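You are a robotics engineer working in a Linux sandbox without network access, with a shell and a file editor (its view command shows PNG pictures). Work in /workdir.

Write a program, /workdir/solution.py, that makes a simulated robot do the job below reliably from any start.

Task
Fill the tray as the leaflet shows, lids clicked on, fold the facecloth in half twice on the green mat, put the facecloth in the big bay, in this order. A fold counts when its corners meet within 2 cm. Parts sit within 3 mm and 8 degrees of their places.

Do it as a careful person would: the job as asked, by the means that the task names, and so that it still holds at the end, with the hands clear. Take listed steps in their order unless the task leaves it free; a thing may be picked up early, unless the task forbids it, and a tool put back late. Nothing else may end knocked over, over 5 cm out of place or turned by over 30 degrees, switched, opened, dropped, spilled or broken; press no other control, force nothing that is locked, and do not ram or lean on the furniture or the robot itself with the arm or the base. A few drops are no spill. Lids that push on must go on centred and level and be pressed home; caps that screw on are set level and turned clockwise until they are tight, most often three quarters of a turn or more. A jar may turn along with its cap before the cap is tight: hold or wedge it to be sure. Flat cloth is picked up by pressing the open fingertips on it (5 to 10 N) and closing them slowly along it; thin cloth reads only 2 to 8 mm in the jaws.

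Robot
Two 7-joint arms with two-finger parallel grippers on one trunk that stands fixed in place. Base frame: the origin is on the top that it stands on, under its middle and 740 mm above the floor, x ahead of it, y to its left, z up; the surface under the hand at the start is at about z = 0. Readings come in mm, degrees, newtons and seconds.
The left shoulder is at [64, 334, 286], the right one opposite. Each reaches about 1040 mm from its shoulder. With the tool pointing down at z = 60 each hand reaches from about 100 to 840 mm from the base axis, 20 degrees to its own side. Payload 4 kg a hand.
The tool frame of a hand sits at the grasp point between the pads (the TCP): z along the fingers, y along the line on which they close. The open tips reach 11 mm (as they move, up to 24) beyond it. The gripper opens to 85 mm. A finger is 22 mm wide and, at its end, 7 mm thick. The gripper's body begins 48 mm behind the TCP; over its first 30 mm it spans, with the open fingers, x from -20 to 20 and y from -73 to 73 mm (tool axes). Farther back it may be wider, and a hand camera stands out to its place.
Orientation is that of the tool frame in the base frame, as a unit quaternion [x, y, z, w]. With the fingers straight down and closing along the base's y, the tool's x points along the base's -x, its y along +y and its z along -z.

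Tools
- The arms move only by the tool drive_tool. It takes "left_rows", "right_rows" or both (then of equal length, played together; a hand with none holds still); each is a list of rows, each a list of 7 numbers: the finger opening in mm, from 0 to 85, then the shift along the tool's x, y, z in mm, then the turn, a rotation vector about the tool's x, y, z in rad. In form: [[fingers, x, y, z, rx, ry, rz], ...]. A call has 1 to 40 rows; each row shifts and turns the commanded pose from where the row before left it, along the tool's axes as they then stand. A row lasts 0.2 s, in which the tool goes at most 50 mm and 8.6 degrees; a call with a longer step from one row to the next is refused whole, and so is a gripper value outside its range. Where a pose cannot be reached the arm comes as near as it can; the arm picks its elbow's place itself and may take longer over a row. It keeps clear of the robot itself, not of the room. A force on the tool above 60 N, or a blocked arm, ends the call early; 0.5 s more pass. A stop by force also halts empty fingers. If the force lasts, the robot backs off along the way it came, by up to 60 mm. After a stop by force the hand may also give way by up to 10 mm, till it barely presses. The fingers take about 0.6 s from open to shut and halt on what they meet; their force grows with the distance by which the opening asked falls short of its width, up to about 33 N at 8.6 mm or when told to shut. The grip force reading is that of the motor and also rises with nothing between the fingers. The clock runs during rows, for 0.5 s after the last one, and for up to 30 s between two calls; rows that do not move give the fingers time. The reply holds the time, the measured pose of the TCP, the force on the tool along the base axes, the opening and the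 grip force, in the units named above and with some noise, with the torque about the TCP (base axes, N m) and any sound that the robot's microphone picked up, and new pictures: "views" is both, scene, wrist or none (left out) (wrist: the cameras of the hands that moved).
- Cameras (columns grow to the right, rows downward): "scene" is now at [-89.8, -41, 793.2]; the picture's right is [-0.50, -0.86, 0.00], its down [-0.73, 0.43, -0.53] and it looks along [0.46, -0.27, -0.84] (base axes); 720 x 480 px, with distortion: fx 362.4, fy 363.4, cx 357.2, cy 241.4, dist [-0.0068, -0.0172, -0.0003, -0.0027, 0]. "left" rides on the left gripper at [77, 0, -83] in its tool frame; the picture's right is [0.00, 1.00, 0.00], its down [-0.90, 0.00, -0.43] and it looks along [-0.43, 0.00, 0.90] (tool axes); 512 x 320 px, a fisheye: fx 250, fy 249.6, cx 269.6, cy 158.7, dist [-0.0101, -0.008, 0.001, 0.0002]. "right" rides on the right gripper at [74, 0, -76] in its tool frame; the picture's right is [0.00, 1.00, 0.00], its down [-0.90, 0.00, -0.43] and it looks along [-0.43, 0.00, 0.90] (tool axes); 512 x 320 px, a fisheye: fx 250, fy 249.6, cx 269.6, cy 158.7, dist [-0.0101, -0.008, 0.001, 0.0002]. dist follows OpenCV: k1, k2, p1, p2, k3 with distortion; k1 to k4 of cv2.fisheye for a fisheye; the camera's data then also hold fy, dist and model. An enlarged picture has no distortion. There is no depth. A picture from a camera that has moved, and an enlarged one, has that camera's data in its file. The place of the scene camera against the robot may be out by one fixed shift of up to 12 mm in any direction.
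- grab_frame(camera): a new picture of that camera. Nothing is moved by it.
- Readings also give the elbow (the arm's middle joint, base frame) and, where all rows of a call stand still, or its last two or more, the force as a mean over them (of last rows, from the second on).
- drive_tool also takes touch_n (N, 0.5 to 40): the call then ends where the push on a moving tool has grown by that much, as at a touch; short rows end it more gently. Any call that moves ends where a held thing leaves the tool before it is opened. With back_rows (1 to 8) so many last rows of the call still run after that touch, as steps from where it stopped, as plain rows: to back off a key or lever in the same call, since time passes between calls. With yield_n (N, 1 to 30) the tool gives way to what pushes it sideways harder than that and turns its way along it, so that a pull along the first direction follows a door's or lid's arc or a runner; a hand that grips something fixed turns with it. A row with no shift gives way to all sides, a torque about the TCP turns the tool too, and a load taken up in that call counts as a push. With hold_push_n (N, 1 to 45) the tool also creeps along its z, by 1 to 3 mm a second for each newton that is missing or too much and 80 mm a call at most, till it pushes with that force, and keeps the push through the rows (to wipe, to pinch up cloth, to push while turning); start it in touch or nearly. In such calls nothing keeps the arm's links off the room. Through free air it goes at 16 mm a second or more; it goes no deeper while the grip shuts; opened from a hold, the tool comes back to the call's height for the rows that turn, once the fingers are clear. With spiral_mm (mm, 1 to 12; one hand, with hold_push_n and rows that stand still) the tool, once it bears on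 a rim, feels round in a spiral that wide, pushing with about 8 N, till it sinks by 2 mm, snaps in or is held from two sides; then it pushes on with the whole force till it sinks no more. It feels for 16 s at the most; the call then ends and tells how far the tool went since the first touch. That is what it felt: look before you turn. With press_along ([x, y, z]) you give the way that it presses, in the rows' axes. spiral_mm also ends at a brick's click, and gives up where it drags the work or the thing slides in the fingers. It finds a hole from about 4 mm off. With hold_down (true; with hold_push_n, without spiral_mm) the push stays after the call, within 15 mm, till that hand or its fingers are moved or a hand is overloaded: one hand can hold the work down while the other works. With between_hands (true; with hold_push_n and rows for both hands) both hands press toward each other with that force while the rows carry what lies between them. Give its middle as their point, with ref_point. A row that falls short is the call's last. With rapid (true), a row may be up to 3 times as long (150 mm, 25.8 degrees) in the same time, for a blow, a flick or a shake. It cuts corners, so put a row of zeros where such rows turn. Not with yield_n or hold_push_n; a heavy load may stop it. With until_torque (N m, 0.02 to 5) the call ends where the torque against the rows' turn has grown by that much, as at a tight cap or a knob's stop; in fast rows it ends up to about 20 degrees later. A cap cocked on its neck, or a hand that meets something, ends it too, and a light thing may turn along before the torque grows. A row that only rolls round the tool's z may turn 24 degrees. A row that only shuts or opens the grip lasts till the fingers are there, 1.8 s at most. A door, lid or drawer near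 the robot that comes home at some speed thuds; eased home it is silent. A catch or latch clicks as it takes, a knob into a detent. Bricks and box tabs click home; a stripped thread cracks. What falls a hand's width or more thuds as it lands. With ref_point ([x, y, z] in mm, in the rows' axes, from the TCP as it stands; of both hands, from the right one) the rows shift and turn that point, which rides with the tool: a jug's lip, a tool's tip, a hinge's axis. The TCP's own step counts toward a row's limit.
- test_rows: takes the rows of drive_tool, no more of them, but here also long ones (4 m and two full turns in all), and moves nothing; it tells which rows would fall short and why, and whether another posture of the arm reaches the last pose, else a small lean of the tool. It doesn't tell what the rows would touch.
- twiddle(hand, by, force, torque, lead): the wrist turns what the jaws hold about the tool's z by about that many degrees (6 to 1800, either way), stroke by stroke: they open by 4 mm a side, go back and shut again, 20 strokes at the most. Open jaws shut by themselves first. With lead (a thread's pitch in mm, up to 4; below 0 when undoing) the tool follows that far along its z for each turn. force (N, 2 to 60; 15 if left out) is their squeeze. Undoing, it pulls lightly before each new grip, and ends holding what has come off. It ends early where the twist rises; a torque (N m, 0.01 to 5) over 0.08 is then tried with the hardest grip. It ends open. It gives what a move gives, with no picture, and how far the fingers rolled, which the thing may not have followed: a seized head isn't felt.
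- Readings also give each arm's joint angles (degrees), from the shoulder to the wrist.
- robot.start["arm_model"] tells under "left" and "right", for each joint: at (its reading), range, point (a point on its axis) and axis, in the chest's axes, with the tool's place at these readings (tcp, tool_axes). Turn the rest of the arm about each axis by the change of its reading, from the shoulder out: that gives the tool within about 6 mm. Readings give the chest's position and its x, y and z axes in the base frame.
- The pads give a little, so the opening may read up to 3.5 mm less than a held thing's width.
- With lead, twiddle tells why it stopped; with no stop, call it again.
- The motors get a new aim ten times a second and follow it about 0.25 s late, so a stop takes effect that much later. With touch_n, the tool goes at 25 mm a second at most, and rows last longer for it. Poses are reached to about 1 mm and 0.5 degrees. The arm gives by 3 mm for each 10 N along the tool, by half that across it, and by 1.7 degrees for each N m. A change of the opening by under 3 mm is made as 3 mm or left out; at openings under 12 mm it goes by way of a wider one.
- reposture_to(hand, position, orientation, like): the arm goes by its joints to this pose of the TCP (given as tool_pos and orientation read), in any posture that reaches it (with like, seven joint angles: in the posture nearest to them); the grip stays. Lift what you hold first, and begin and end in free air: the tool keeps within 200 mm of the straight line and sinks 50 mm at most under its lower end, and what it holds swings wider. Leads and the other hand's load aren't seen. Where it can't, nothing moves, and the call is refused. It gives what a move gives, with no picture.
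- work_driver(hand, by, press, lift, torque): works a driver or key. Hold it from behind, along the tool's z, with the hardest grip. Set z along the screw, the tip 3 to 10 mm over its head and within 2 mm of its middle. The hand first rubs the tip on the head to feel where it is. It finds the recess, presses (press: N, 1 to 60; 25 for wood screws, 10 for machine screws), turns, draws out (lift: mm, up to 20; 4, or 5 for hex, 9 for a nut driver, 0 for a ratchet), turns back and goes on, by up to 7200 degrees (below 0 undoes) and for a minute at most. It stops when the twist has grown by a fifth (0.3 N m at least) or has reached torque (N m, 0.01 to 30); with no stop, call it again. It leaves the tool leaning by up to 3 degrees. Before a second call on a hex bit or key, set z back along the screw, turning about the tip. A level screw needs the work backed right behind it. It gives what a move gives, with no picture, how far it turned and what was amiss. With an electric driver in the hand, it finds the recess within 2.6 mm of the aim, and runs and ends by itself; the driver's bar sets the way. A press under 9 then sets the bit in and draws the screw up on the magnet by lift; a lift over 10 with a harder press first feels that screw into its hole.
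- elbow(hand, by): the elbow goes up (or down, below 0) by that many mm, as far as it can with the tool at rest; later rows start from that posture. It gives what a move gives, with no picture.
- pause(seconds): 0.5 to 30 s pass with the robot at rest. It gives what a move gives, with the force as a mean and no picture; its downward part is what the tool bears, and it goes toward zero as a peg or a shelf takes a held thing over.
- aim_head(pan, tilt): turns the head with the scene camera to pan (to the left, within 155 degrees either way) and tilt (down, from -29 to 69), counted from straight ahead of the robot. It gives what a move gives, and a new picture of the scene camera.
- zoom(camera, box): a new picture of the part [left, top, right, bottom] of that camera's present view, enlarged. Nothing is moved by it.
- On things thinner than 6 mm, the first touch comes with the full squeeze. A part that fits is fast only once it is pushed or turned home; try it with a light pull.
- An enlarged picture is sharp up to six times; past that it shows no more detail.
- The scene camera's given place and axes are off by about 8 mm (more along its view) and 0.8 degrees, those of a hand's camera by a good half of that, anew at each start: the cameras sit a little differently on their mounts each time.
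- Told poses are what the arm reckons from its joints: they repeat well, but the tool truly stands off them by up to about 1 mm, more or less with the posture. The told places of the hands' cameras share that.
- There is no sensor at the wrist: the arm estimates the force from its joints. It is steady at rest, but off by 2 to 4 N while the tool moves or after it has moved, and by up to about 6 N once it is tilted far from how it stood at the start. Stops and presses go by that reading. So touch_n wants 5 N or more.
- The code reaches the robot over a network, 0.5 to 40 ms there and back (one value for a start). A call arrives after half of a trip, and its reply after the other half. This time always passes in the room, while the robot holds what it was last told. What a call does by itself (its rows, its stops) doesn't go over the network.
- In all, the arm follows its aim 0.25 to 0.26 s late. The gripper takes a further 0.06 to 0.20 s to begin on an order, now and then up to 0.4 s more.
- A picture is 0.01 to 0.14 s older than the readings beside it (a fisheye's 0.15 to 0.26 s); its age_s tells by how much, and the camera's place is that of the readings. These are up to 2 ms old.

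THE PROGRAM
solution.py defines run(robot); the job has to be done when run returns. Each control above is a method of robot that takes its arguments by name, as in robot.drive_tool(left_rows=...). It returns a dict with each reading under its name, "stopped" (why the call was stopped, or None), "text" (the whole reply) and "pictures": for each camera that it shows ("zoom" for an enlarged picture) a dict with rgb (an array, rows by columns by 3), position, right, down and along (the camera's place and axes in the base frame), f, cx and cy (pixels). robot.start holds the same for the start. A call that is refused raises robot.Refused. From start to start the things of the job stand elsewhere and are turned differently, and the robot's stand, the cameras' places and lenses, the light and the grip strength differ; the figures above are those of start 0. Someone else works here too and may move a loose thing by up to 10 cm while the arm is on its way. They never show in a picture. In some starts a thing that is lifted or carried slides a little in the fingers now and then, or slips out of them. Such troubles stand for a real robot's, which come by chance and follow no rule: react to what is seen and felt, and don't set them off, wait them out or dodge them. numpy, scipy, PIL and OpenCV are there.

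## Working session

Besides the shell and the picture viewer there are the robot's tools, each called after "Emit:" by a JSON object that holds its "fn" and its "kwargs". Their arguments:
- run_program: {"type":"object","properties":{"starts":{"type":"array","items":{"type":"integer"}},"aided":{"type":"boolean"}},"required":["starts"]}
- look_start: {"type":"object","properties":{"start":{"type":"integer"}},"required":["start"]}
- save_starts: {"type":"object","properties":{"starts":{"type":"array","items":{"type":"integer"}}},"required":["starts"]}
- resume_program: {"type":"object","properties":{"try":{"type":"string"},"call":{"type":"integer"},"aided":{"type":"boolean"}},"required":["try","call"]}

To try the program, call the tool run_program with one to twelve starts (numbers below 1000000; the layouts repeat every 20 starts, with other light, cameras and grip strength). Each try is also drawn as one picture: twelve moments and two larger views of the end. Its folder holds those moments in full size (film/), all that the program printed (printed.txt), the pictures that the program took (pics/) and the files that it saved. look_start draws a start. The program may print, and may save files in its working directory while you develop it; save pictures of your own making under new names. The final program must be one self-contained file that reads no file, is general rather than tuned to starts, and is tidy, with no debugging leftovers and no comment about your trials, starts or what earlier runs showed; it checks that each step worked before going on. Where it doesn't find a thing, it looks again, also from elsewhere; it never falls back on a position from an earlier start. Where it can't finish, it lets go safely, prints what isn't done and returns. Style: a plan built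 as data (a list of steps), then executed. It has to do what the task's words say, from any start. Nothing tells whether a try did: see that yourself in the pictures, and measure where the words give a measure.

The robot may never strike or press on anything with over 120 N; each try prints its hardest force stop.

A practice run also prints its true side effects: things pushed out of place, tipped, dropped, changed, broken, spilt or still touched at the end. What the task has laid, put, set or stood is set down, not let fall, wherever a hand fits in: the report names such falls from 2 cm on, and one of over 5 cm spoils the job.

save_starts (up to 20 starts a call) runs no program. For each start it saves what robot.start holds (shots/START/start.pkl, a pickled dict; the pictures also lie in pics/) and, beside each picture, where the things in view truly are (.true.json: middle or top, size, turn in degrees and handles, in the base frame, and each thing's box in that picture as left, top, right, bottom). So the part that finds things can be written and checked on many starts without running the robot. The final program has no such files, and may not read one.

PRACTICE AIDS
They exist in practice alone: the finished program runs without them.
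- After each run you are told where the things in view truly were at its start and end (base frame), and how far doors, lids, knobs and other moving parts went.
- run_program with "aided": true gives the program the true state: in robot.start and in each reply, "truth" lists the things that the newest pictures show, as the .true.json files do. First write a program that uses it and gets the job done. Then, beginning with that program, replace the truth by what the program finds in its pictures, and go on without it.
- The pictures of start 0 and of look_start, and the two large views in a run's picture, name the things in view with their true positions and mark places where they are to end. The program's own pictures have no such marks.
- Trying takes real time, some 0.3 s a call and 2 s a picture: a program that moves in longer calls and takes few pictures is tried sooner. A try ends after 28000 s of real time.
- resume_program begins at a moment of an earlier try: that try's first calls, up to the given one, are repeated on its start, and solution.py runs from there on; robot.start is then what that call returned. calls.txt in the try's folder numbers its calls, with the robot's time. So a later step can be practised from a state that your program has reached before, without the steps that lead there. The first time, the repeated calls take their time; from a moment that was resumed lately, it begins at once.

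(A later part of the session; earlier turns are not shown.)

```bash
cd /workdir && cat src/a_base.py src/a_pictures.py src/b_robot.py
```

```text
"""Packs a wash set: fills the tray, folds the facecloth twice and lays it in the big bay."""
import functools
import itertools
from dataclasses import dataclass

import cv2
import numpy as np
from scipy import ndimage, optimize
from scipy.spatial.transform import Rotation

UP = np.array([0.0, 0.0, 1.0])


class StepFailed(Exception):
    """A step could not be done, or its check did not pass."""


# ---------------------------------------------------------------- geometry

def unit(v):
    v = np.asarray(v, float)
    return v / np.maximum(np.linalg.norm(v, axis=-1, keepdims=True), 1e-9)


def norm(v):
    return float(np.linalg.norm(v))


def wrap(angle, period=360.0):
    return (angle + period / 2) % period - period / 2


def heading(v):
    return float(np.degrees(np.arctan2(v[1], v[0])))


def toward(angle):
    return np.array([np.cos(np.radians(angle)), np.sin(np.radians(angle)), 0.0])


def at_height(p, z):
    return np.array([p[0], p[1], z], float)


def turn(vector):
    return Rotation.from_rotvec(vector).as_matrix()


def turn_z(angle):
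    return turn(UP * np.radians(angle))


def turn_between(a, b):
    """The rotation vector, in the axes of a, that takes the axes a to the axes b."""
    return Rotation.from_matrix(a.T @ b).as_rotvec()


def hand_axes(facing, lean=0.0, lean_to=0.0):
    """Fingers down with the camera toward `facing`; the wrist then leans by `lean` toward `lean_to`."""
    x = toward(facing)
    down = np.column_stack([x, np.cross(-UP, x), -UP])
    return turn(toward(lean_to + 90) * np.radians(lean)) @ down


def split_axes(axes):
    """A hand's axes as its facing and its lean (a rotation vector)."""
    axis = np.cross(-UP, axes[:, 2])
    lean = unit(axis) * np.arctan2(norm(axis), -axes[2, 2])
    return heading(turn(-lean) @ axes[:, 0]), lean


class Pose:
    """A place with axes. `pose @ x` takes points or another pose from its frame to the outer one."""

    def __init__(self, at=(0, 0, 0), axes=None):
        self.at = np.array(at, float)
        self.axes = np.eye(3) if axes is None else axes

    def __matmul__(self, other):
        if isinstance(other, Pose):
            return Pose(self @ other.at, self.axes @ other.axes)
        return np.asarray(other, float) @ self.axes.T + self.at

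    @property
    def inverse(self):
        return Pose(-self.at @ self.axes, self.axes.T)

    @property
    def yaw(self):
        return heading(self.axes[:, 0])

    @property
    def tilt(self):
        return float(np.degrees(np.arccos(np.clip(self.axes[2, 2], -1, 1))))

    def shifted(self, by):
        return Pose(self.at + by, self.axes)

    def raised(self, by):
        return self.shifted(UP * by)

    def angle_to(self, other):
        return float(np.degrees(norm(turn_between(self.axes, other.axes))))


def standing(x, y, z=0.0, yaw=0.0):
    return Pose((x, y, z), turn_z(yaw))


# ---------------------------------------------------------------- pictures

class View:
    """An undistorted picture of a hand's camera. Its pose follows that camera's mount correction."""

    def __init__(self, picture, hand):
        self.rgb = np.asarray(picture["rgb"], np.uint8)
        self.f = float(picture["f"])
        self.middle = np.array([picture["cx"], picture["cy"]], float)
        self.told_eye = np.array(picture["position"], float)
        self.told_axes = camera_axes(picture)
        self.mount, self.table_tint = hand.mount, hand.table_tint
        self.tool = Pose(hand.pose.at, self.told_axes @ hand.camera.axes.T)
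        self.opening = hand.width
        self.other_hand = hand.other.bodies()
        self.memo = {}

    @property
    def eye(self):
        return self.told_eye + self.told_axes @ self.mount[:3]

    @property
    def axes(self):
        return self.told_axes @ turn(np.radians(self.mount[3:]))

    def project(self, points):
        local = (np.asarray(points, float) - self.eye) @ self.axes
        return local[..., :2] / np.maximum(local[..., 2:], 1e-3) * self.f + self.middle

    def rays(self, pixels):
        flat = (np.asarray(pixels, float) - self.middle) / self.f
        return unit(np.concatenate([flat, np.ones_like(flat[..., :1])], -1) @ self.axes.T)

    def on_level(self, pixels, z):
        rays, eye = self.rays(pixels), self.eye
        return eye + rays * (z - eye[2]) / np.minimum(rays[..., 2:], -1e-3)

    def frames(self, pixels, border=2):
        size = np.array(self.rgb.shape[1::-1])
        return np.all((pixels >= border) & (pixels <= size - 1 - border), -1)


def camera_axes(picture):
    return Rotation.from_matrix(np.column_stack([picture[k] for k in ("right", "down", "along")])).as_matrix()


def sample(image, pixels):
    """Bilinear values of an image at an array of (column, row) pixels."""
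    flat = np.clip(pixels, -1e4, 1e4).astype(np.float32).reshape(-1, 2)
    grid = np.concatenate([flat, np.zeros((1024 - len(flat) % 1024, 2), np.float32)]).reshape(-1, 1024, 2)
    values = cv2.remap(image, grid, None, cv2.INTER_LINEAR, borderMode=cv2.BORDER_REPLICATE)
    return values.reshape((-1,) + image.shape[2:])[:len(flat)].reshape(pixels.shape[:-1] + image.shape[2:])


def disc(radius):
    return cv2.getStructuringElement(cv2.MORPH_ELLIPSE, (2 * radius + 1,) * 2)


def per_view(function):
    """Works a picture's derived map out only once."""
    @functools.wraps(function)
    def remembered(view, *arguments):
        if (function, arguments) not in view.memo:
            view.memo[function, arguments] = function(view, *arguments)
        return view.memo[function, arguments]
    return remembered


def tints(rgb):
    """Logs of red over green, of green over blue and of the brightness."""
    logs = np.log(cv2.GaussianBlur(rgb.astype(np.float32), (0, 0), 1) + 6)
    return np.dstack([logs[..., 0] - logs[..., 1], logs[..., 1] - logs[..., 2], logs.max(2)])


def usual_tint(rgb):
    """A first guess of the table's tint: the middle of the brighter half of a picture."""
    values = tints(np.asarray(rgb)).reshape(-1, 3)
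    return np.median(values[values[:, 2] > np.median(values[:, 2])], 0)


# Each paint against the table: its palest tint, its deepest tint, a tolerance, and its range of brightness.
PAINTS = {
    "wood": ((0.14, 0.19), (0.25, 0.37), 0.06, (-1.3, 1.0)),
    "brown": ((0.14, 0.08), (0.32, 0.26), 0.05, (-2.0, -0.2)),
    "horn": ((0.22, 0.10), (0.45, 0.32), 0.07, (-3.0, -0.7)),
    "teal": ((-0.3, 0.02), (-0.9, 0.09), 0.08, (-1.2, 1.0)),
    "mat": ((-0.26, -0.02), (-0.34, -0.02), 0.06, (-2.0, -0.4)),
    "cream": ((0.02, 0.05), (0.04, 0.10), 0.03, (0.0, 1.0)),
    "blue": ((-0.22, -0.33), (-0.7, -0.8), 0.09, (-1.6, 0.6)),
    "sky": ((-0.15, -0.17), (-0.3, -0.33), 0.05, (-0.9, 1.0)),
    "orange": ((0.21, 0.42), (0.4, 1.3), 0.07, (-0.8, 1.0)),
    "red": ((0.35, 0.0), (1.2, 0.0), 0.1, (-1.2, 1.0)),
    "white": ((-0.01, -0.04), (-0.02, -0.1), 0.05, (-0.6, 1.0)),
    "paper": ((-0.02, -0.1), (0.08, 0.08), 0.06, (-0.3, 1.0)),
    "": ((0.0, 0.0), (0.1, 0.1), 0.1, (-3.0, 1.0)),
}


@per_view
def tint_map(view):
    return tints(view.rgb) - view.table_tint.astype(np.float32)


@per_view
def paint_map(view, paint):
    """For each pixel, from 0 to 1, how much it looks like this paint."""
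    pale, deep, tolerance, brightness = (np.float32(value) for value in PAINTS[paint])
    tint, light = tint_map(view)[..., :2] - pale, tint_map(view)[..., 2]
    share = np.clip(tint @ (deep - pale) / np.sum((deep - pale) ** 2), 0, 1)
    miss = np.sum((tint - share[..., None] * (deep - pale)) ** 2, -1) / tolerance ** 2
    return np.exp(-0.5 * (miss + ((light - np.clip(light, *brightness)) / 0.35) ** 2))


# ---------------------------------------------------------------- the robot

UPPER_ARM, FOREARM, WRIST_TO_TCP = 421.0, 314.0, 309.5
ROW_TIME = 0.2
FAST, STEADY, CARRYING, SLOW = 230.0, 130.0, 90.0, 50.0


def tip_reach(opening):
    """How far the fingertips stand beyond the TCP at this opening."""
    return float(np.interp(opening, [0, 20, 40, 60, 70, 85], [24.0, 24.1, 22.5, 19.0, 16.4, 11.0]))


class Hand:
    def __init__(self, rig, side):
        self.rig, self.side = rig, side
        start = rig.robot.start
        points = np.array(start["arm_model"][side]["point"]) + start["chest position"]
        self.shoulder = at_height(points[0], points[1][2])
        self.lens = start["pictures"][side]
        self.camera = self.pose.inverse @ Pose(self.lens["position"], camera_axes(self.lens))
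        self.wrist = wrist_shape(self.camera.at)
        self.mount = np.zeros(6)
        self.table_tint = usual_tint(self.lens["rgb"])
        self.fingers = 85.0

    @property
    def other(self):
        return self.rig.left if self is self.rig.right else self.rig.right

    def reading(self, name):
        return np.array(self.rig.readings[f"{self.side}_{name}"], float)

    @property
    def pose(self):
        return Pose(self.reading("tool_pos"), Rotation.from_quat(self.reading("orientation")).as_matrix())

    @property
    def width(self):
        return float(self.reading("width"))

    @property
    def force(self):
        return self.reading("ft_force")

    def outward(self, point):
        return heading(np.asarray(point) - self.shoulder)

    def wrist_angles(self, pose):
        """The forearm's twist, the wrist's bend and the hand's roll at this pose, with the elbow up."""
        span = pose @ [0, 0, -WRIST_TO_TCP] - self.shoulder
        length, out = norm(span), toward(heading(span))
        cosine = (length ** 2 + FOREARM ** 2 - UPPER_ARM ** 2) / (2 * length * FOREARM)
        dip = np.arccos(np.clip(cosine, -1, 1)) - np.arcsin(span[2] / length)
        forearm = [-UP * np.cos(dip) - out * np.sin(dip), [-out[1], out[0], 0], out * np.cos(dip) - UP * np.sin(dip)]
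        (_, _, xz), (_, _, yz), (zx, zy, zz) = np.array(forearm) @ pose.axes
        return np.degrees([np.arctan2(yz, xz), np.arccos(np.clip(zz, -1, 1)), np.arctan2(zy, zx)])

    def roll(self, pose):
        """How far the camera is turned from facing away from the shoulder; the joint ends at 175."""
        return self.wrist_angles(pose)[2]

    def slack(self, pose):
        """The least room, in mm or degrees, that the joints have at this pose."""
        length = norm(pose @ [0, 0, -WRIST_TO_TCP] - self.shoulder)
        twist, bend, roll = np.abs(self.wrist_angles(pose))
        return min(UPPER_ARM + FOREARM - 6 - length, length - 262, 110 - twist, 114 - bend, bend - 12, 155 - roll)

    def leaned(self, point, facing, room=8):
        """The most upright pose at this point that the arm reaches with some room."""
        poses = [Pose(point, hand_axes(facing, sign * lean, self.outward(point)))
                 for lean in range(0, 61, 3) for sign in (-1, 1)]
        return next((p for p in poses if self.slack(p) >= room), None) or max(poses, key=self.slack)

    def drawn_in(self, pose):
        """This pose, drawn toward the shoulder as far as the arm's length asks."""
        span = pose @ [0, 0, -WRIST_TO_TCP] - self.shoulder
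        excess = norm(span[:2]) - np.sqrt(max((UPPER_ARM + FOREARM - 11) ** 2 - span[2] ** 2, 0))
        return pose.shifted(-toward(heading(span)) * max(excess, 0))

    def between(self, start, goal):
        """The straight way between two poses as a function of the share gone, and its turn in degrees."""
        (facing, lean), (goal_facing, goal_lean) = split_axes(start.axes), split_axes(goal.axes)
        rolled = self.roll(goal) - self.roll(start)
        swing = rolled + wrap(goal_facing - facing - rolled)

        def pose_at(share):
            return Pose(start.at + (goal.at - start.at) * share,
                        turn(lean + (goal_lean - lean) * share) @ hand_axes(facing + swing * share))
        return pose_at, abs(swing) * 0.3 + np.hypot(swing * 0.7, np.degrees(norm(goal_lean - lean)))

    def move(self, *poses, speed=FAST, fingers=None, rest=0, **options):
        if fingers is not None:
            self.fingers = float(np.clip(fingers, 0, 85))
        return self.rig.move({self: poses}, speed, rest, **options)

    def shift(self, by, **options):
        return self.move(self.pose.shifted(by), **options)

    def settle_at(self, pose, within=0.35):
        """Goes to a pose nearby and takes out what is left of the error."""
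        for _ in range(3):
            if norm(self.pose.at - pose.at) < within and self.pose.angle_to(pose) < 0.4:
                break
            self.move(pose, speed=SLOW, rest=1)

    def set_fingers(self, opening, rows=1, rest=1, **options):
        steps = list(np.linspace(min(self.width, 85), opening, rows + 1)[1:]) + [opening] * rest
        self.fingers = float(opening)
        return self.rig.drive({self: [[w, 0, 0, 0, 0, 0, 0] for w in np.clip(steps, 0, 85)]}, **options)

    def stay(self, rows, **options):
        return self.rig.drive({self: [[self.fingers, 0, 0, 0, 0, 0, 0]] * rows}, **options)

    def press_down(self, force, rows, **options):
        return self.stay(rows, hold_push_n=force, press_along=(-UP @ self.pose.axes).tolist(), **options)

    def bodies(self):
        return [(gripper_shape(round(self.width)), self.pose), (self.wrist, self.pose)]

    def look(self, point=None, radius=None):
        """An enlarged picture around a point, or a wide one of all that lies before the fingers."""
        height, width = self.lens["rgb"].shape[:2]
        middle, half = np.array([self.lens["cx"], 140.0]), 140.0
        if point is not None:
            local = (self.pose @ self.camera).inverse @ point - self.mount[:3]
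            off_axis = np.arctan2(norm(local[:2]), local[2])
            middle = unit(local[:2]) * off_axis * self.lens["f"] + [self.lens["cx"], self.lens["cy"]]
            half = float(np.clip(self.lens["f"] * np.arctan2(radius, norm(local)), 36, 150))
        middle = np.clip(middle, half, [width - half, height - half])
        box = [int(round(v)) for v in (*(middle - half), *(middle + half))]
        return View(self.rig.call("zoom", camera=self.side, box=box)["pictures"]["zoom"], self)


class Rig:
    """The robot with its latest readings."""

    def __init__(self, robot):
        self.robot = robot
        self.readings = dict(robot.start)
        self.clicks = 0
        self.left, self.right = Hand(self, "left"), Hand(self, "right")

    def call(self, name, **arguments):
        try:
            reply = getattr(self.robot, name)(**arguments)
        except self.robot.Refused as refusal:
            raise StepFailed(f"the robot refused {name}: {refusal}") from None
        self.readings.update(reply)
        self.clicks += any(sound in str(reply.get("heard")) for sound in ("click", "snap"))
        return reply

    def drive(self, rows, **options):
        """Plays rows for one hand or both; returns the reply of the last call made."""
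        for first in range(0, len(next(iter(rows.values()))), 40):
            lists = {f"{hand.side}_rows": np.array(r[first:first + 40], float).tolist() for hand, r in rows.items()}
            reply = self.call("drive_tool", **lists, **options)
            if reply["stopped"]:
                break
        return reply

    def move(self, paths, speed=FAST, rest=0, **options):
        """Takes each hand through its poses, all in step, easing in and out."""
        last = {hand: hand.pose for hand in paths}
        rows = {hand: [] for hand in paths}
        legs = list(zip(*paths.values()))
        for number, goals in enumerate(legs):
            ways = {hand: hand.between(last[hand], goal) for hand, goal in zip(paths, goals)}
            count = max(max(norm(way(1).at - way(0).at) / (speed * ROW_TIME), angle / np.clip(speed / 20, 3, 7.5))
                        for way, angle in ways.values())
            steps = [1.0] * max(1, int(np.ceil(count)))
            if speed > SLOW and count > 0.6:
                steps = [0.45] * (number == 0) + steps + [0.6, 0.25] * (number == len(legs) - 1)
            for share in np.cumsum(steps) / sum(steps):
                for hand, (way, _) in ways.items():
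                    pose = way(share)
                    rows[hand].append([hand.fingers, *(last[hand].inverse @ pose.at),
                                       *turn_between(last[hand].axes, pose.axes)])
                    last[hand] = pose
        for hand in paths:
            rows[hand] += [[hand.fingers, 0, 0, 0, 0, 0, 0]] * rest
        return self.drive(rows, **options)
```

```bash
cd /workdir && cat src/c_shapes.py src/d_fit.py
```

```text
# ---------------------------------------------------------------- shapes

class Solid:
    """A convex body between two polygons with equally many corners."""

    def __init__(self, lower, upper, paint=None):
        n = len(lower)
        self.corners, self.paint = np.vstack([lower, upper]), paint
        i, j = np.arange(n), (np.arange(n) + 1) % n
        sides = unit(np.cross(upper[j] - lower[i], upper[i] - lower[j]))
        self.normals = np.vstack([sides, -UP, UP])
        self.offsets = (self.corners @ self.normals.T).max(0)
        self.edges = np.vstack([np.c_[i, j], np.c_[i, j] + n, np.c_[j, j + n]])
        self.faces = np.vstack([np.c_[i, [n] * n], np.c_[i, [n + 1] * n], np.c_[i, j]])
        self.sharp = np.arange(3 * n) < (3 * n if n == 4 else 2 * n)
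        self.crisp = np.ones(3 * n, bool)

    def smooth(self, lower=True, upper=True):
        """Marks rims that only show where they are part of the outline."""
        n = len(self.corners) // 2
        self.sharp[:n], self.sharp[n:2 * n] = not lower, not upper
        return self

    def only(self, lower=False, upper=False, sides=False):
        """Keeps the edges that are crisp enough in pictures to measure by."""
        self.crisp = np.repeat([lower, upper, sides], len(self.corners) // 2)
        return self

    def showing(self, eye):
        front = (self.normals @ eye > self.offsets)[self.faces]
        return self.crisp & np.where(self.sharp, front.any(1), front[:, 0] != front[:, 1])

    def distance(self, points):
        return (points @ self.normals.T - self.offsets).max(-1)

    def entry(self, points, eye, skin=0.0):
        """At which share of the way from the eye to each point the line enters the body, if it does."""
        near = eye @ self.normals.T - self.offsets + skin
        slope = (points - eye) @ self.normals.T
        cut = -near / np.where(np.abs(slope) < 1e-9, 1e-9, slope)
        enters = np.where(slope <= -1e-9, cut, 0).max(-1)
        return np.where(enters < np.where(slope <= -1e-9, 9, cut).min(-1), enters, np.inf)


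def rectangle(x0, x1, y0, y1, z):
    return np.array([[x0, y0, z], [x1, y0, z], [x1, y1, z], [x0, y1, z]], float)


def oval(a, b, z, x=0.0, y=0.0):
    angles = np.linspace(0, 2 * np.pi, 32, endpoint=False)
    return np.column_stack([x + a * np.cos(angles), y + b * np.sin(angles), np.full(32, float(z))])


def rounded(length, width, radius, z):
    angles = np.radians([quarter + a for quarter in (0, 90, 180, 270) for a in (1, 30, 60, 89)])
    arc = np.column_stack([np.cos(angles), np.sin(angles)])
    return np.c_[np.sign(arc) * [length / 2 - radius, width / 2 - radius] + arc * radius, np.full(16, float(z))]


def block(length, width, z0, z1, x=0.0, y=0.0, paint=None):
    span = x - length / 2, x + length / 2, y - width / 2, y + width / 2
    return Solid(rectangle(*span, z0), rectangle(*span, z1), paint)


def drum(radius, z0, z1, top=None, x=0.0, y=0.0, paint=None):
    top = top or radius
    return Solid(oval(radius, radius, z0, x, y), oval(top, top, z1, x, y), paint)


def ring(outer, inner, z0, z1, x=0.0, y=0.0, paint=None):
    return [drum(outer, z0, z1, None, x, y, paint), drum(inner, z1 - 0.01, z1, None, x, y)]


def fence(length, width, wall, z0, z1, x=0.0, y=0.0, paint=None):
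    """Four walls with these outer measures."""
    return ([block(wall, width, z0, z1, x + s * (length - wall) / 2, y, paint) for s in (-1, 1)]
            + [block(length - 2 * wall, wall, z0, z1, x, y + s * (width - wall) / 2, paint) for s in (-1, 1)])


def tops(solids):
    return [s.only(upper=True) for s in solids]


def inner_tops(solids):
    for s in tops(solids):
        s.crisp &= s.normals[s.faces[:, 0]] @ s.corners.mean(0) < -1
    return solids


class Shape:
    def __init__(self, *solids):
        self.solids = solids
        self.corners = np.vstack([s.corners for s in solids])
        firsts = np.cumsum([0] + [len(s.corners) for s in solids])
        self.edges = np.vstack([s.edges + first for s, first in zip(solids, firsts)])
        self.size = np.ptp(self.corners, axis=0)
        self.middle = self.corners.min(0) + self.size / 2
        self.radius = float(np.linalg.norm(self.corners - self.middle, axis=1).max())
        self.cloud = self.along(self.edges, 3.0)[0]

    def crust(self):
        """Points all over the surface."""
        spans = zip(self.corners.min(0), self.corners.max(0), (self.size // 9 + 2).astype(int))
        points = np.stack(np.meshgrid(*(np.linspace(*span) for span in spans)), -1).reshape(-1, 3)
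        return np.vstack([self.cloud[::2], points[np.abs(self.distance(points) + 3) < 4]])

    def spread(self, edges, spacing):
        """Evenly spaced spots on these edges: each spot's edge and its share of the way along it."""
        lengths = np.linalg.norm(self.corners[edges[:, 1]] - self.corners[edges[:, 0]], axis=1)
        ends = np.cumsum(lengths)
        marks = np.arange(spacing / 2, lengths.sum(), spacing)
        which = np.minimum(np.searchsorted(ends, marks), len(edges) - 1)
        return edges[which], 1 - (ends[which] - marks) / lengths[which]

    def along(self, edges, spacing):
        edges, share = self.spread(edges, spacing)
        a, b = self.corners[edges[:, 0]], self.corners[edges[:, 1]]
        return a + (b - a) * share[:, None], unit(b - a)

    def hides(self, points, eye, skin=0.15):
        return np.min([s.entry(points, eye, skin) for s in self.solids], 0) < 1

    def distance(self, points):
        return np.min([s.distance(points) for s in self.solids], 0)

    def outline(self, eye, spacing):
        """Points and directions of the edges that can be seen from this eye."""
        showing = np.concatenate([s.showing(eye) for s in self.solids])
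        points, directions = self.along(self.edges[showing], spacing)
        seen = ~self.hides(points, eye)
        return points[seen], directions[seen]

    def patches(self, eye, count=22):
        """Points that this eye sees with their paints, and points just beside the outline."""
        first, second = np.linalg.svd((self.middle - eye)[None])[2][1:]
        steps = np.linspace(-1.15, 1.15, count) * self.radius
        grid = (self.middle + steps[:, None, None] * first + steps[:, None] * second).reshape(-1, 3)
        entries = np.array([s.entry(grid, eye) for s in self.solids])
        hit = np.isfinite(entries.min(0))
        beside = ndimage.binary_dilation(hit.reshape(count, count), np.ones((3, 3))).ravel() & ~hit
        paints = np.array([s.paint or "" for s in self.solids])[entries.argmin(0)]
        return eye + (grid - eye)[hit] * entries.min(0)[hit, None], paints[hit], grid[beside]


@functools.cache
def gripper_shape(opening):
    """The gripper with its fingers, in the tool frame."""
    tip, side = tip_reach(opening), opening / 2
    solids = [block(40, 120 + opening * 0.2, -94, -64), block(40, 60, -64, -48)]
    for s in (-1, 1):
        def span(half, near, far, z):
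            return rectangle(-half, half, *sorted((s * near, s * far)), z)
        solids += [block(22, 7, tip - 38, tip, y=s * (side + 3.5)),
                   Solid(span(14, side, side + 27, tip - 38), span(8, side + 6, side + 13, tip - 5)),
                   Solid(span(22, 2 + side * 0.5, 58 + side * 0.38, -66), span(15, side, side + 29, tip - 37))]
    return Shape(*solids)


def wrist_shape(lens):
    """All of the hand behind the gripper's linkage, with its camera at `lens`."""
    return Shape(drum(38, -145, -94), drum(46, -310, -145), block(24, 34, -118, -77, x=-43),
                 block(44, 92, -160, -133, x=57), block(36, 28, lens[2] - 30, lens[2] + 7, x=lens[0] + 4),
                 block(40, 12, -122, lens[2] - 14, x=55))


def soap_shape():
    levels = [rounded(67 - 2 * inset, 39 - 2 * inset, 4.6 - inset, z)
              for inset, z in ((3.2, 0), (1.1, 1.5), (0, 4), (0, 19.3), (1.1, 21.8), (3.2, 23.3))]
    return Shape(*(Solid(lower, upper, "cream").smooth() for lower, upper in zip(levels, levels[1:])))


def leaflet_shape():
    """A board that leans back, with the frames of its panels."""
    def on_board(x0, x1, low, high):
        (y0, z0), (y1, z1) = (np.array([-96.0, 12.0]) + np.array([0.53, 0.848]) * share for share in (low, high))
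        return Solid(rectangle(x0, x1, y0, y0 + 0.1, z0), rectangle(x0, x1, y1, y1 + 0.1, z1), "paper")
    panels = [on_board(x - 49, x + 49, low, low + 80) for x in (-150, -50, 50, 150) for low in (11, 93, 175)]
    stand = Solid(rectangle(-209, 209, -102, 96, 0), rectangle(-209, 209, 62, 66, 264)).only()
    return Shape(on_board(-210, 210, 0, 297), *panels, stand)


def gap_between(first, first_pose, second, second_pose, limit=25.0):
    """The room between two shapes, counted up to `limit`; below 0 where they overlap."""
    if norm(first_pose @ first.middle - second_pose @ second.middle) < first.radius + second.radius + limit:
        for shape, other, place in ((first, second, first_pose.inverse @ second_pose),
                                    (second, first, second_pose.inverse @ first_pose)):
            points = place @ other.cloud
            near = points[np.all(np.abs(points - shape.middle) < shape.size / 2 + max(limit, 0), 1)]
            limit = float(shape.distance(near).min(initial=limit))
    return limit


# ---------------------------------------------------------------- the things of the job

@dataclass(frozen=True, eq=False)
class Grip:
    """Fingertips at `tips` in the thing's frame, closing along the heading `across` on this width."""
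    tips: tuple
    across: float
    width: float

    def pose(self, pitch=0.0, flipped=False):
        facing = self.across + (90 if flipped else -90)
        axes = hand_axes(facing, pitch, facing)
        tips = np.array(self.tips) + UP * 8 * abs(np.sin(np.radians(pitch)))
        return Pose(tips - axes[:, 2] * tip_reach(self.width), axes)


@dataclass(frozen=True, eq=False)
class Thing:
    """`period` is the turn in degrees after which it looks the same; 0 for what is round."""
    name: str
    paint: str
    period: int
    shape: Shape
    grips: tuple = ()

    def alike(self, pose):
        """All the poses that cannot be told from this one."""
        return [pose @ standing(0, 0, 0, yaw) for yaw in range(0, 360, self.period or 15)]


RINGS = tops([*ring(14.5, 11.5, 8, 34, 72, -66, "wood"), *ring(13, 11, 8, 20, 30, -100, "wood"),
              *ring(18, 15.6, 8, 22, 72, -132, "wood")])
TRAY = Thing("tray", "wood", 360, Shape(*RINGS, block(210, 330, 0, 8, paint="wood").only(), *tops([
    *fence(210, 330, 6, 8, 28, paint="wood"), block(198, 6, 8, 28, y=-36, paint="wood"),
    block(94, 66, 8, 15, -48, -120, "wood"), block(100, 14, 8, 20, -44, -57, "wood")])))
MAT = Thing("green mat", "mat", 180, Shape(block(380, 360, -0.1, 0, paint="mat").only(upper=True)))
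MAST = Thing("robot's mast", "", 360, Shape(drum(52, 0, 60), block(170, 84, 60, 140, -8), block(50, 44, 140, 900, -60)))
ARM_FOOT = Thing("right arm's foot", "", 360, Shape(drum(50, 0, 200), drum(62, 200, 345), block(40, 60, 0, 105, -45)))
LEAFLET = Thing("wash set leaflet", "paper", 360, leaflet_shape())
HOLDER = Thing("brush holder", "brown", 360, Shape(
    block(43.6, 169.4, 0, 8, paint="brown"), block(18, 107, 8, 20, y=27, paint="brown").only(upper=True),
    drum(17, 8, 30, y=-62, paint="brown").only(upper=True, sides=True)))
CASE = Thing("soap case", "teal", 180, Shape(
    block(84.7, 56.7, 0, 10, paint="teal"), *tops(fence(78.3, 50.3, 2, 10, 19, paint="teal")),
    *inner_tops(fence(74.3, 46.3, 1.2, 10, 17.8, paint="teal"))),
    (Grip((0, 23.5, 11.5), 90, 3.2), Grip((37.5, 0, 11.5), 0, 3.2)))
SOAP = Thing("soap bar", "cream", 180, soap_shape(), (Grip((0, 0, 11), 90, 39), Grip((0, 0, 11), 0, 67)))
LID = Thing("soap case lid", "teal", 180, Shape(block(84.6, 56.6, 0, 21.8, paint="teal")),
            (Grip((0, 0, 11), 90, 56.6),))
COMB = Thing("pocket comb", "horn", 180, Shape(block(89.5, 3.6, 0, 34, paint="horn")), (Grip((0, 0, 17), 90, 3.6),))
BRUSH = Thing("toothbrush", "blue", 360, Shape(
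    drum(9, 0, 57, paint="blue").smooth(False), drum(11.4, 57, 60, paint="blue"),
    drum(10.3, 60, 64, paint="blue").smooth(), drum(10.3, 64, 77, 2.7, paint="blue").smooth(),
    drum(2.7, 77, 97, paint="blue").smooth(), block(9, 3.8, 97, 119, y=1.4, paint="blue"),
    block(8.3, 6, 99.6, 117, y=-3.5, paint="white")), (Grip((0, 0, 90), 0, 9),))
BRUSH_CAP = Thing("toothbrush cap", "sky", 0, Shape(drum(11.95, 0, 63.7, paint="sky")), (Grip((0, 0, 36), 0, 24),))
TUBE = Thing("toothpaste tube", "red", 180, Shape(drum(12.7, 0, 20, paint="red"), *(
    Solid(*(oval(13 + (z - 20) * 0.092, 13 - (z - 20) * 0.176, z) for z in span), paint).smooth(True, span[1] < 90)
    for span, paint in (((20, 34), "white"), ((34, 47), "red"), ((47, 90), "white")))), (Grip((0, 0, 55), 90, 14),))
BALM = Thing("balm stick", "orange", 0, Shape(
    drum(8.45, 0, 33.3, paint="orange"), drum(6.4, 33.3, 46, paint="white"), drum(5.2, 46, 49.3),
    drum(5.2, 49.3, 52, 3)), (Grip((0, 0, 18), 0, 17),))
BALM_CAP = Thing("balm cap", "orange", 0, Shape(drum(8.9, 0, 21.4, paint="orange")), (Grip((0, 0, 5), 0, 18),))


# ---------------------------------------------------------------- fitting shapes to pictures

@per_view
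def gradients(view):
    logs = np.log(cv2.GaussianBlur(view.rgb.astype(np.float32), (0, 0), 1.2) + 30)
    grey = logs.mean(2, keepdims=True)
    image = 0.6 * grey + 1.5 * (logs - grey)
    return [cv2.Sobel(image, cv2.CV_32F, *order, scale=1 / 8) for order in ((1, 0), (0, 1))]


def edge_evidence(over, beside):
    """From 0 to 1, given how steeply the picture changes across a line and along it."""
    strength = np.maximum(over - 1.2 * beside - 0.003, 0)
    return strength / (strength + 0.02)


@per_view
def edge_maps(view, blur):
    """For eight directions of an edge, the evidence for one within about `blur` pixels."""
    gx, gy = gradients(view)
    steep = [np.linalg.norm(gx * float(np.cos(a)) + gy * float(np.sin(a)), axis=-1) for a in np.arange(8) * np.pi / 8]
    widened = (cv2.dilate(edge_evidence(steep[k - 4], steep[k]), disc(blur // 2)) for k in range(8))
    return np.array([cv2.GaussianBlur(image, (0, 0), blur / 2) for image in widened], np.float16)


def silhouette(view, shape, pose, grow=0):
    mask = np.zeros(view.rgb.shape[:2], np.uint8)
    for solid in shape.solids:
        corners = pose @ solid.corners
        corners = corners[(corners - view.eye) @ view.axes[:, 2] > 3]
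        if len(corners) > 2:
            cv2.fillConvexPoly(mask, cv2.convexHull(np.clip(view.project(corners), -2e4, 2e4).astype(np.int32)), 1)
    return cv2.dilate(mask, np.ones((2 * grow + 1,) * 2)) > 0


@per_view
def open_pixels(view):
    """Where the camera's own fingers are not in the way."""
    clear = ~silhouette(view, gripper_shape(round(view.opening)), view.tool, 3)
    clear[[0, -1]] = clear[:, [0, -1]] = False
    return clear


def tally(view, maps, points, layers=0):
    """For each row of points, the mean of the maps where the view shows them and the share that it shows."""
    pixels = np.clip(view.project(points) + 0.5, 0, np.array(view.rgb.shape[1::-1]) - 1).astype(int)
    seen = open_pixels(view)[pixels[..., 1], pixels[..., 0]]
    return np.array([(maps[layers, pixels[..., 1], pixels[..., 0]] * seen).mean(-1, float), seen.mean(-1)])


def unscreened(view, points, screens):
    seen = np.ones(len(points), bool)
    for shape, pose in (*screens, *view.other_hand):
        seen &= ~shape.hides(pose.inverse @ points, pose.inverse @ view.eye, skin=0.3)
    seen[0] = True
    return seen


def match(views, thing, pose, slides=np.zeros((1, 3)), tolerance=0.8, screens=()):
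    """From 0 to 1, how well edges and colours show the thing at this pose, for each of the slides."""
    shape, totals = thing.shape, np.zeros((3, 2, len(slides)))
    for view in views:
        middle = pose @ shape.middle
        if not view.frames(view.project(middle + slides), -100).any():
            continue
        eye = pose.inverse @ (view.eye - slides.mean(0))
        points, directions = shape.outline(eye, max(shape.radius / 25, tolerance * 2))
        along = view.project(pose @ (points + directions)) - view.project(pose @ points)
        bins = np.rint(np.arctan2(along[:, 1], along[:, 0]) * 8 / np.pi).astype(int) % 8
        blur = int(np.clip(1.5 ** round(np.log(tolerance * view.f / norm(middle - view.eye)) / np.log(1.5)), 2, 25))
        seen = unscreened(view, pose @ points, screens)
        totals[0] += tally(view, edge_maps(view, blur), pose @ points[seen] + slides[:, None], bins[seen])
        inside, paints, beside = shape.patches(eye, 15 if len(slides) > 1 else 31)
        seen = unscreened(view, pose @ inside, screens)
        for paint in set(paints[seen]):
            chosen = seen & (paints == paint)
            totals[1] += (tally(view, paint_map(view, paint)[None], pose @ inside[chosen] + slides[:, None])
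                          * chosen.sum() / seen.sum())
        totals[2] += tally(view, paint_map(view, thing.paint)[None], pose @ beside + slides[:, None])
    edges, colour, spill = totals[:, 0] / (totals[:, 1] + 0.1)
    return np.sqrt(edges * colour * (1 - 0.6 * spill))


@functools.cache
def grid(reach, step):
    steps = np.arange(-(reach // step), reach // step + 1) * step
    return np.array([(x, y, 0.0) for x in steps for y in steps])


def search_step(thing):
    return float(np.clip(thing.shape.radius / 13, 2.5, 9))


def turned_ways(thing, rest, first, last):
    """A way to rest, turned from one heading to another in steps fine enough for a search."""
    step = np.degrees(1.8 * search_step(thing) / thing.shape.radius)
    return [standing(0, 0, 0, yaw) @ rest for yaw in np.arange(first, last + 0.1, step)]


def search(views, thing, middle, reach, ways):
    """Likely poses of a thing that rests in one of these ways within `reach` of a point, the best first."""
    step = search_step(thing)
    tile = min(max(60, thing.shape.radius), reach)
    marks = np.array([s.corners.mean(0) for s in thing.shape.solids if s.paint == thing.paint]) * [0.3, 0.3, 1]
    found = []
    for corner, way in itertools.product(grid(reach + 0.9 * tile, 2 * tile), ways):
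        pose, slides = way.shifted(middle + corner), grid(tile, step)
        colour, seen = sum(tally(v, paint_map(v, thing.paint)[None], pose @ marks + slides[:, None]) for v in views)
        slides = slides[colour / (seen + 0.3) > 0.2]
        if len(slides):
            scores = match(views, thing, pose, slides, step)
            found.append((scores.max(), pose.shifted(slides[scores.argmax()])))
    distinct = []
    for _, pose in sorted(found, key=lambda entry: -entry[0]):
        if all(norm(pose.at - other.at) > 4 * step or pose.angle_to(other) > 40 for other in distinct):
            distinct.append(pose)
            yield pose


class EdgeScan:
    """How strong an edge the picture shows across each of a shape's edge points, `reach` mm to either side."""

    def __init__(self, view, points, directions, reach):
        inside = view.frames(view.project(points), 4)
        self.view, self.inside, self.points = view, inside, points[inside]
        self.pixels = view.project(self.points)
        along = unit(view.project(self.points + directions[inside] * 0.1) - self.pixels)
        self.across = along[:, ::-1] * [-1, 1]
        self.scale = view.f / norm(points.mean(0) - view.eye)
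        self.half = int(reach * self.scale) + 3
        self.offsets = np.arange(-self.half, self.half + 1.0)
        spots = self.pixels[:, None] + self.across[:, None] * self.offsets[:, None]
        gx, gy = (np.mean([sample(g, spots + along[:, None] * k) for k in (-2, 0, 2)], 0) for g in gradients(view))
        over, beside = (np.linalg.norm(gx * d[:, None, :1] + gy * d[:, None, 1:], axis=-1)
                        for d in (self.across, along))
        middle, before, after = over[:, 1:-1], over[:, :-2], over[:, 2:]
        self.peaks = self.offsets[1:-1] + (after - before) / np.maximum(4 * middle - 2 * before - 2 * after, 1e-9)
        self.weights = ((middle > before) & (middle >= after)) * edge_evidence(over, beside)[:, 1:-1]

    def shift_to(self, points):
        """How many pixels these points lie across the edge from the scanned ones."""
        return np.sum((self.view.project(points) - self.pixels) * self.across, -1)

    def support(self, shifts, blur):
        """The summed evidence for edges at these shifts; the last axis runs over the points."""
        sigma = max(blur * self.scale, 1.0)
        spread = np.minimum(ndimage.gaussian_filter1d(self.weights, sigma, axis=1, mode="constant") * sigma * 2.5, 1)
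        columns = np.clip(np.rint(shifts).astype(int) + self.half - 1, 0, spread.shape[1] - 1)
        return spread[np.arange(len(spread)), columns].sum(-1)

    def nearest(self, shifts, blur):
        """For each point the likeliest edge near its shift, and a weight."""
        sigma = max(blur * self.scale, 1.2)
        likely = self.weights * np.exp(-0.5 * (np.clip(self.peaks - shifts[:, None], -999, 999) / sigma) ** 2)
        best = np.arange(len(likely)), likely.argmax(1)
        return np.where(likely[best] > 0, self.peaks[best], shifts), likely[best]


def slopes_of(function, count):
    base = function(np.zeros(count))
    return np.column_stack([(function(step) - base) / 0.02 for step in np.eye(count) * 0.02])


def solve_scans(scans, slopes, shifts, blurs, stiffness, pull=0.0):
    """The change of parameters that lays the scanned points on edges, starting from these shifts."""
    cuts = np.cumsum([len(s.points) for s in scans])[:-1]
    for blur in blurs:
        found, weights = np.hstack([s.nearest(part, blur) for s, part in zip(scans, np.split(shifts, cuts))])
        weighted = slopes.T * weights
        change = np.linalg.solve(weighted @ slopes + np.diag(stiffness), weighted @ found - stiffness * pull)
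        shifts = slopes @ change
    return change, weights


def scan_shape(view, shape, pose, reach, screens=()):
    """Scans for the edges of a shape that neither the camera's own hand nor the `screens` hide."""
    points, directions = shape.outline(pose.inverse @ view.eye, max(0.6, shape.radius / 50))
    points, directions = pose @ points, directions @ pose.axes.T
    seen = unscreened(view, points, (*screens, (gripper_shape(round(view.opening)), view.tool)))
    return EdgeScan(view, points[seen], directions[seen], reach)


def best_slide(scans, reach, ways=((1, 0, 0), (0, 1, 0))):
    """The shift along these ways, up to `reach`, that lays most scanned points on edges."""
    steps = np.linspace(-reach, reach, 25)
    slides = np.array(list(itertools.product(steps, repeat=len(ways))))
    score = sum(s.support(slides @ [s.shift_to(s.points + way) for way in ways], reach / 24) for s in scans)
    return slides[np.argmax(score * (1 - 0.03 * np.linalg.norm(slides, axis=1) / reach))] @ np.array(ways)


ON_TABLE = (20, 20, 0.01, 0.01, 0.01, 20)
LOOSE = (20, 20, 1.0, 2.0, 2.0, 20)
IN_SEAT = (1, 1, 0.1, 0.5, 0.5, 1)


def refine(views, shape, pose, reach, play=ON_TABLE, screens=(), frame=None):
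    """Lays a shape's edges on the pictures'. `play` is how far it may go along and about the frame's axes."""
    frame = frame or Pose(pose @ shape.middle)
    ways = frame.axes.T[np.argsort(play[:3])[1:]]
    total = np.zeros(6)

    def moved(change):
        return frame @ Pose(change[:3], turn(np.radians(change[3:]))) @ frame.inverse @ pose

    for span in (reach, max(reach / 2.5, 1), max(reach / 6, 0.8)):
        now = moved(total)
        scans = [s for s in (scan_shape(v, shape, now, span * 1.8, screens) for v in views) if len(s.points) > 5]
        if not scans:
            break
        slopes = slopes_of(lambda change: np.concatenate(
            [s.shift_to(moved(total + change) @ (now.inverse @ s.points)) for s in scans]), 6)
        slide = best_slide(scans, span, ways)
        start = np.concatenate([s.shift_to(s.points + slide) for s in scans])
        blurs = np.maximum(span * np.array([0.4, 0.3, 0.25, 0.2, 0.2]), 0.3)
        total += solve_scans(scans, slopes, start, blurs, 8 / np.square(play), total)[0]
    return moved(total)


def fit_mount(views, shape, pose, reaches, pose_known=False):
    """Corrects the mount of the camera that took these views of one fixed thing; returns its pose and the support."""
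    mount = views[0].mount
    for reach in reaches:
        scans = [scan_shape(v, shape, pose, reach * 1.5) for v in views]

        def moved(change):
            return standing(*(pose.at[:2] + change[6:8]), pose.at[2], pose.yaw + change[8])

        def shifts_by(change):
            mount[:] += change[:6]
            shifts = [s.shift_to(moved(change) @ (pose.inverse @ s.points)) for s in scans]
            mount[:] -= change[:6]
            return np.concatenate(shifts)

        start = np.concatenate([s.shift_to(s.points + best_slide([s], reach)) for s in scans])
        stiffness = np.array([5.0] * 3 + [500.0] * 3 + [1e9 if pose_known else 1e-3] * 3)
        change, weights = solve_scans(scans, slopes_of(shifts_by, 9), start, [max(reach / 12, 0.4)] * 4,
                                      stiffness, np.r_[mount, 0, 0, 0])
        mount += change[:6]
        pose = moved(change)
    return pose, float(weights.mean())
```

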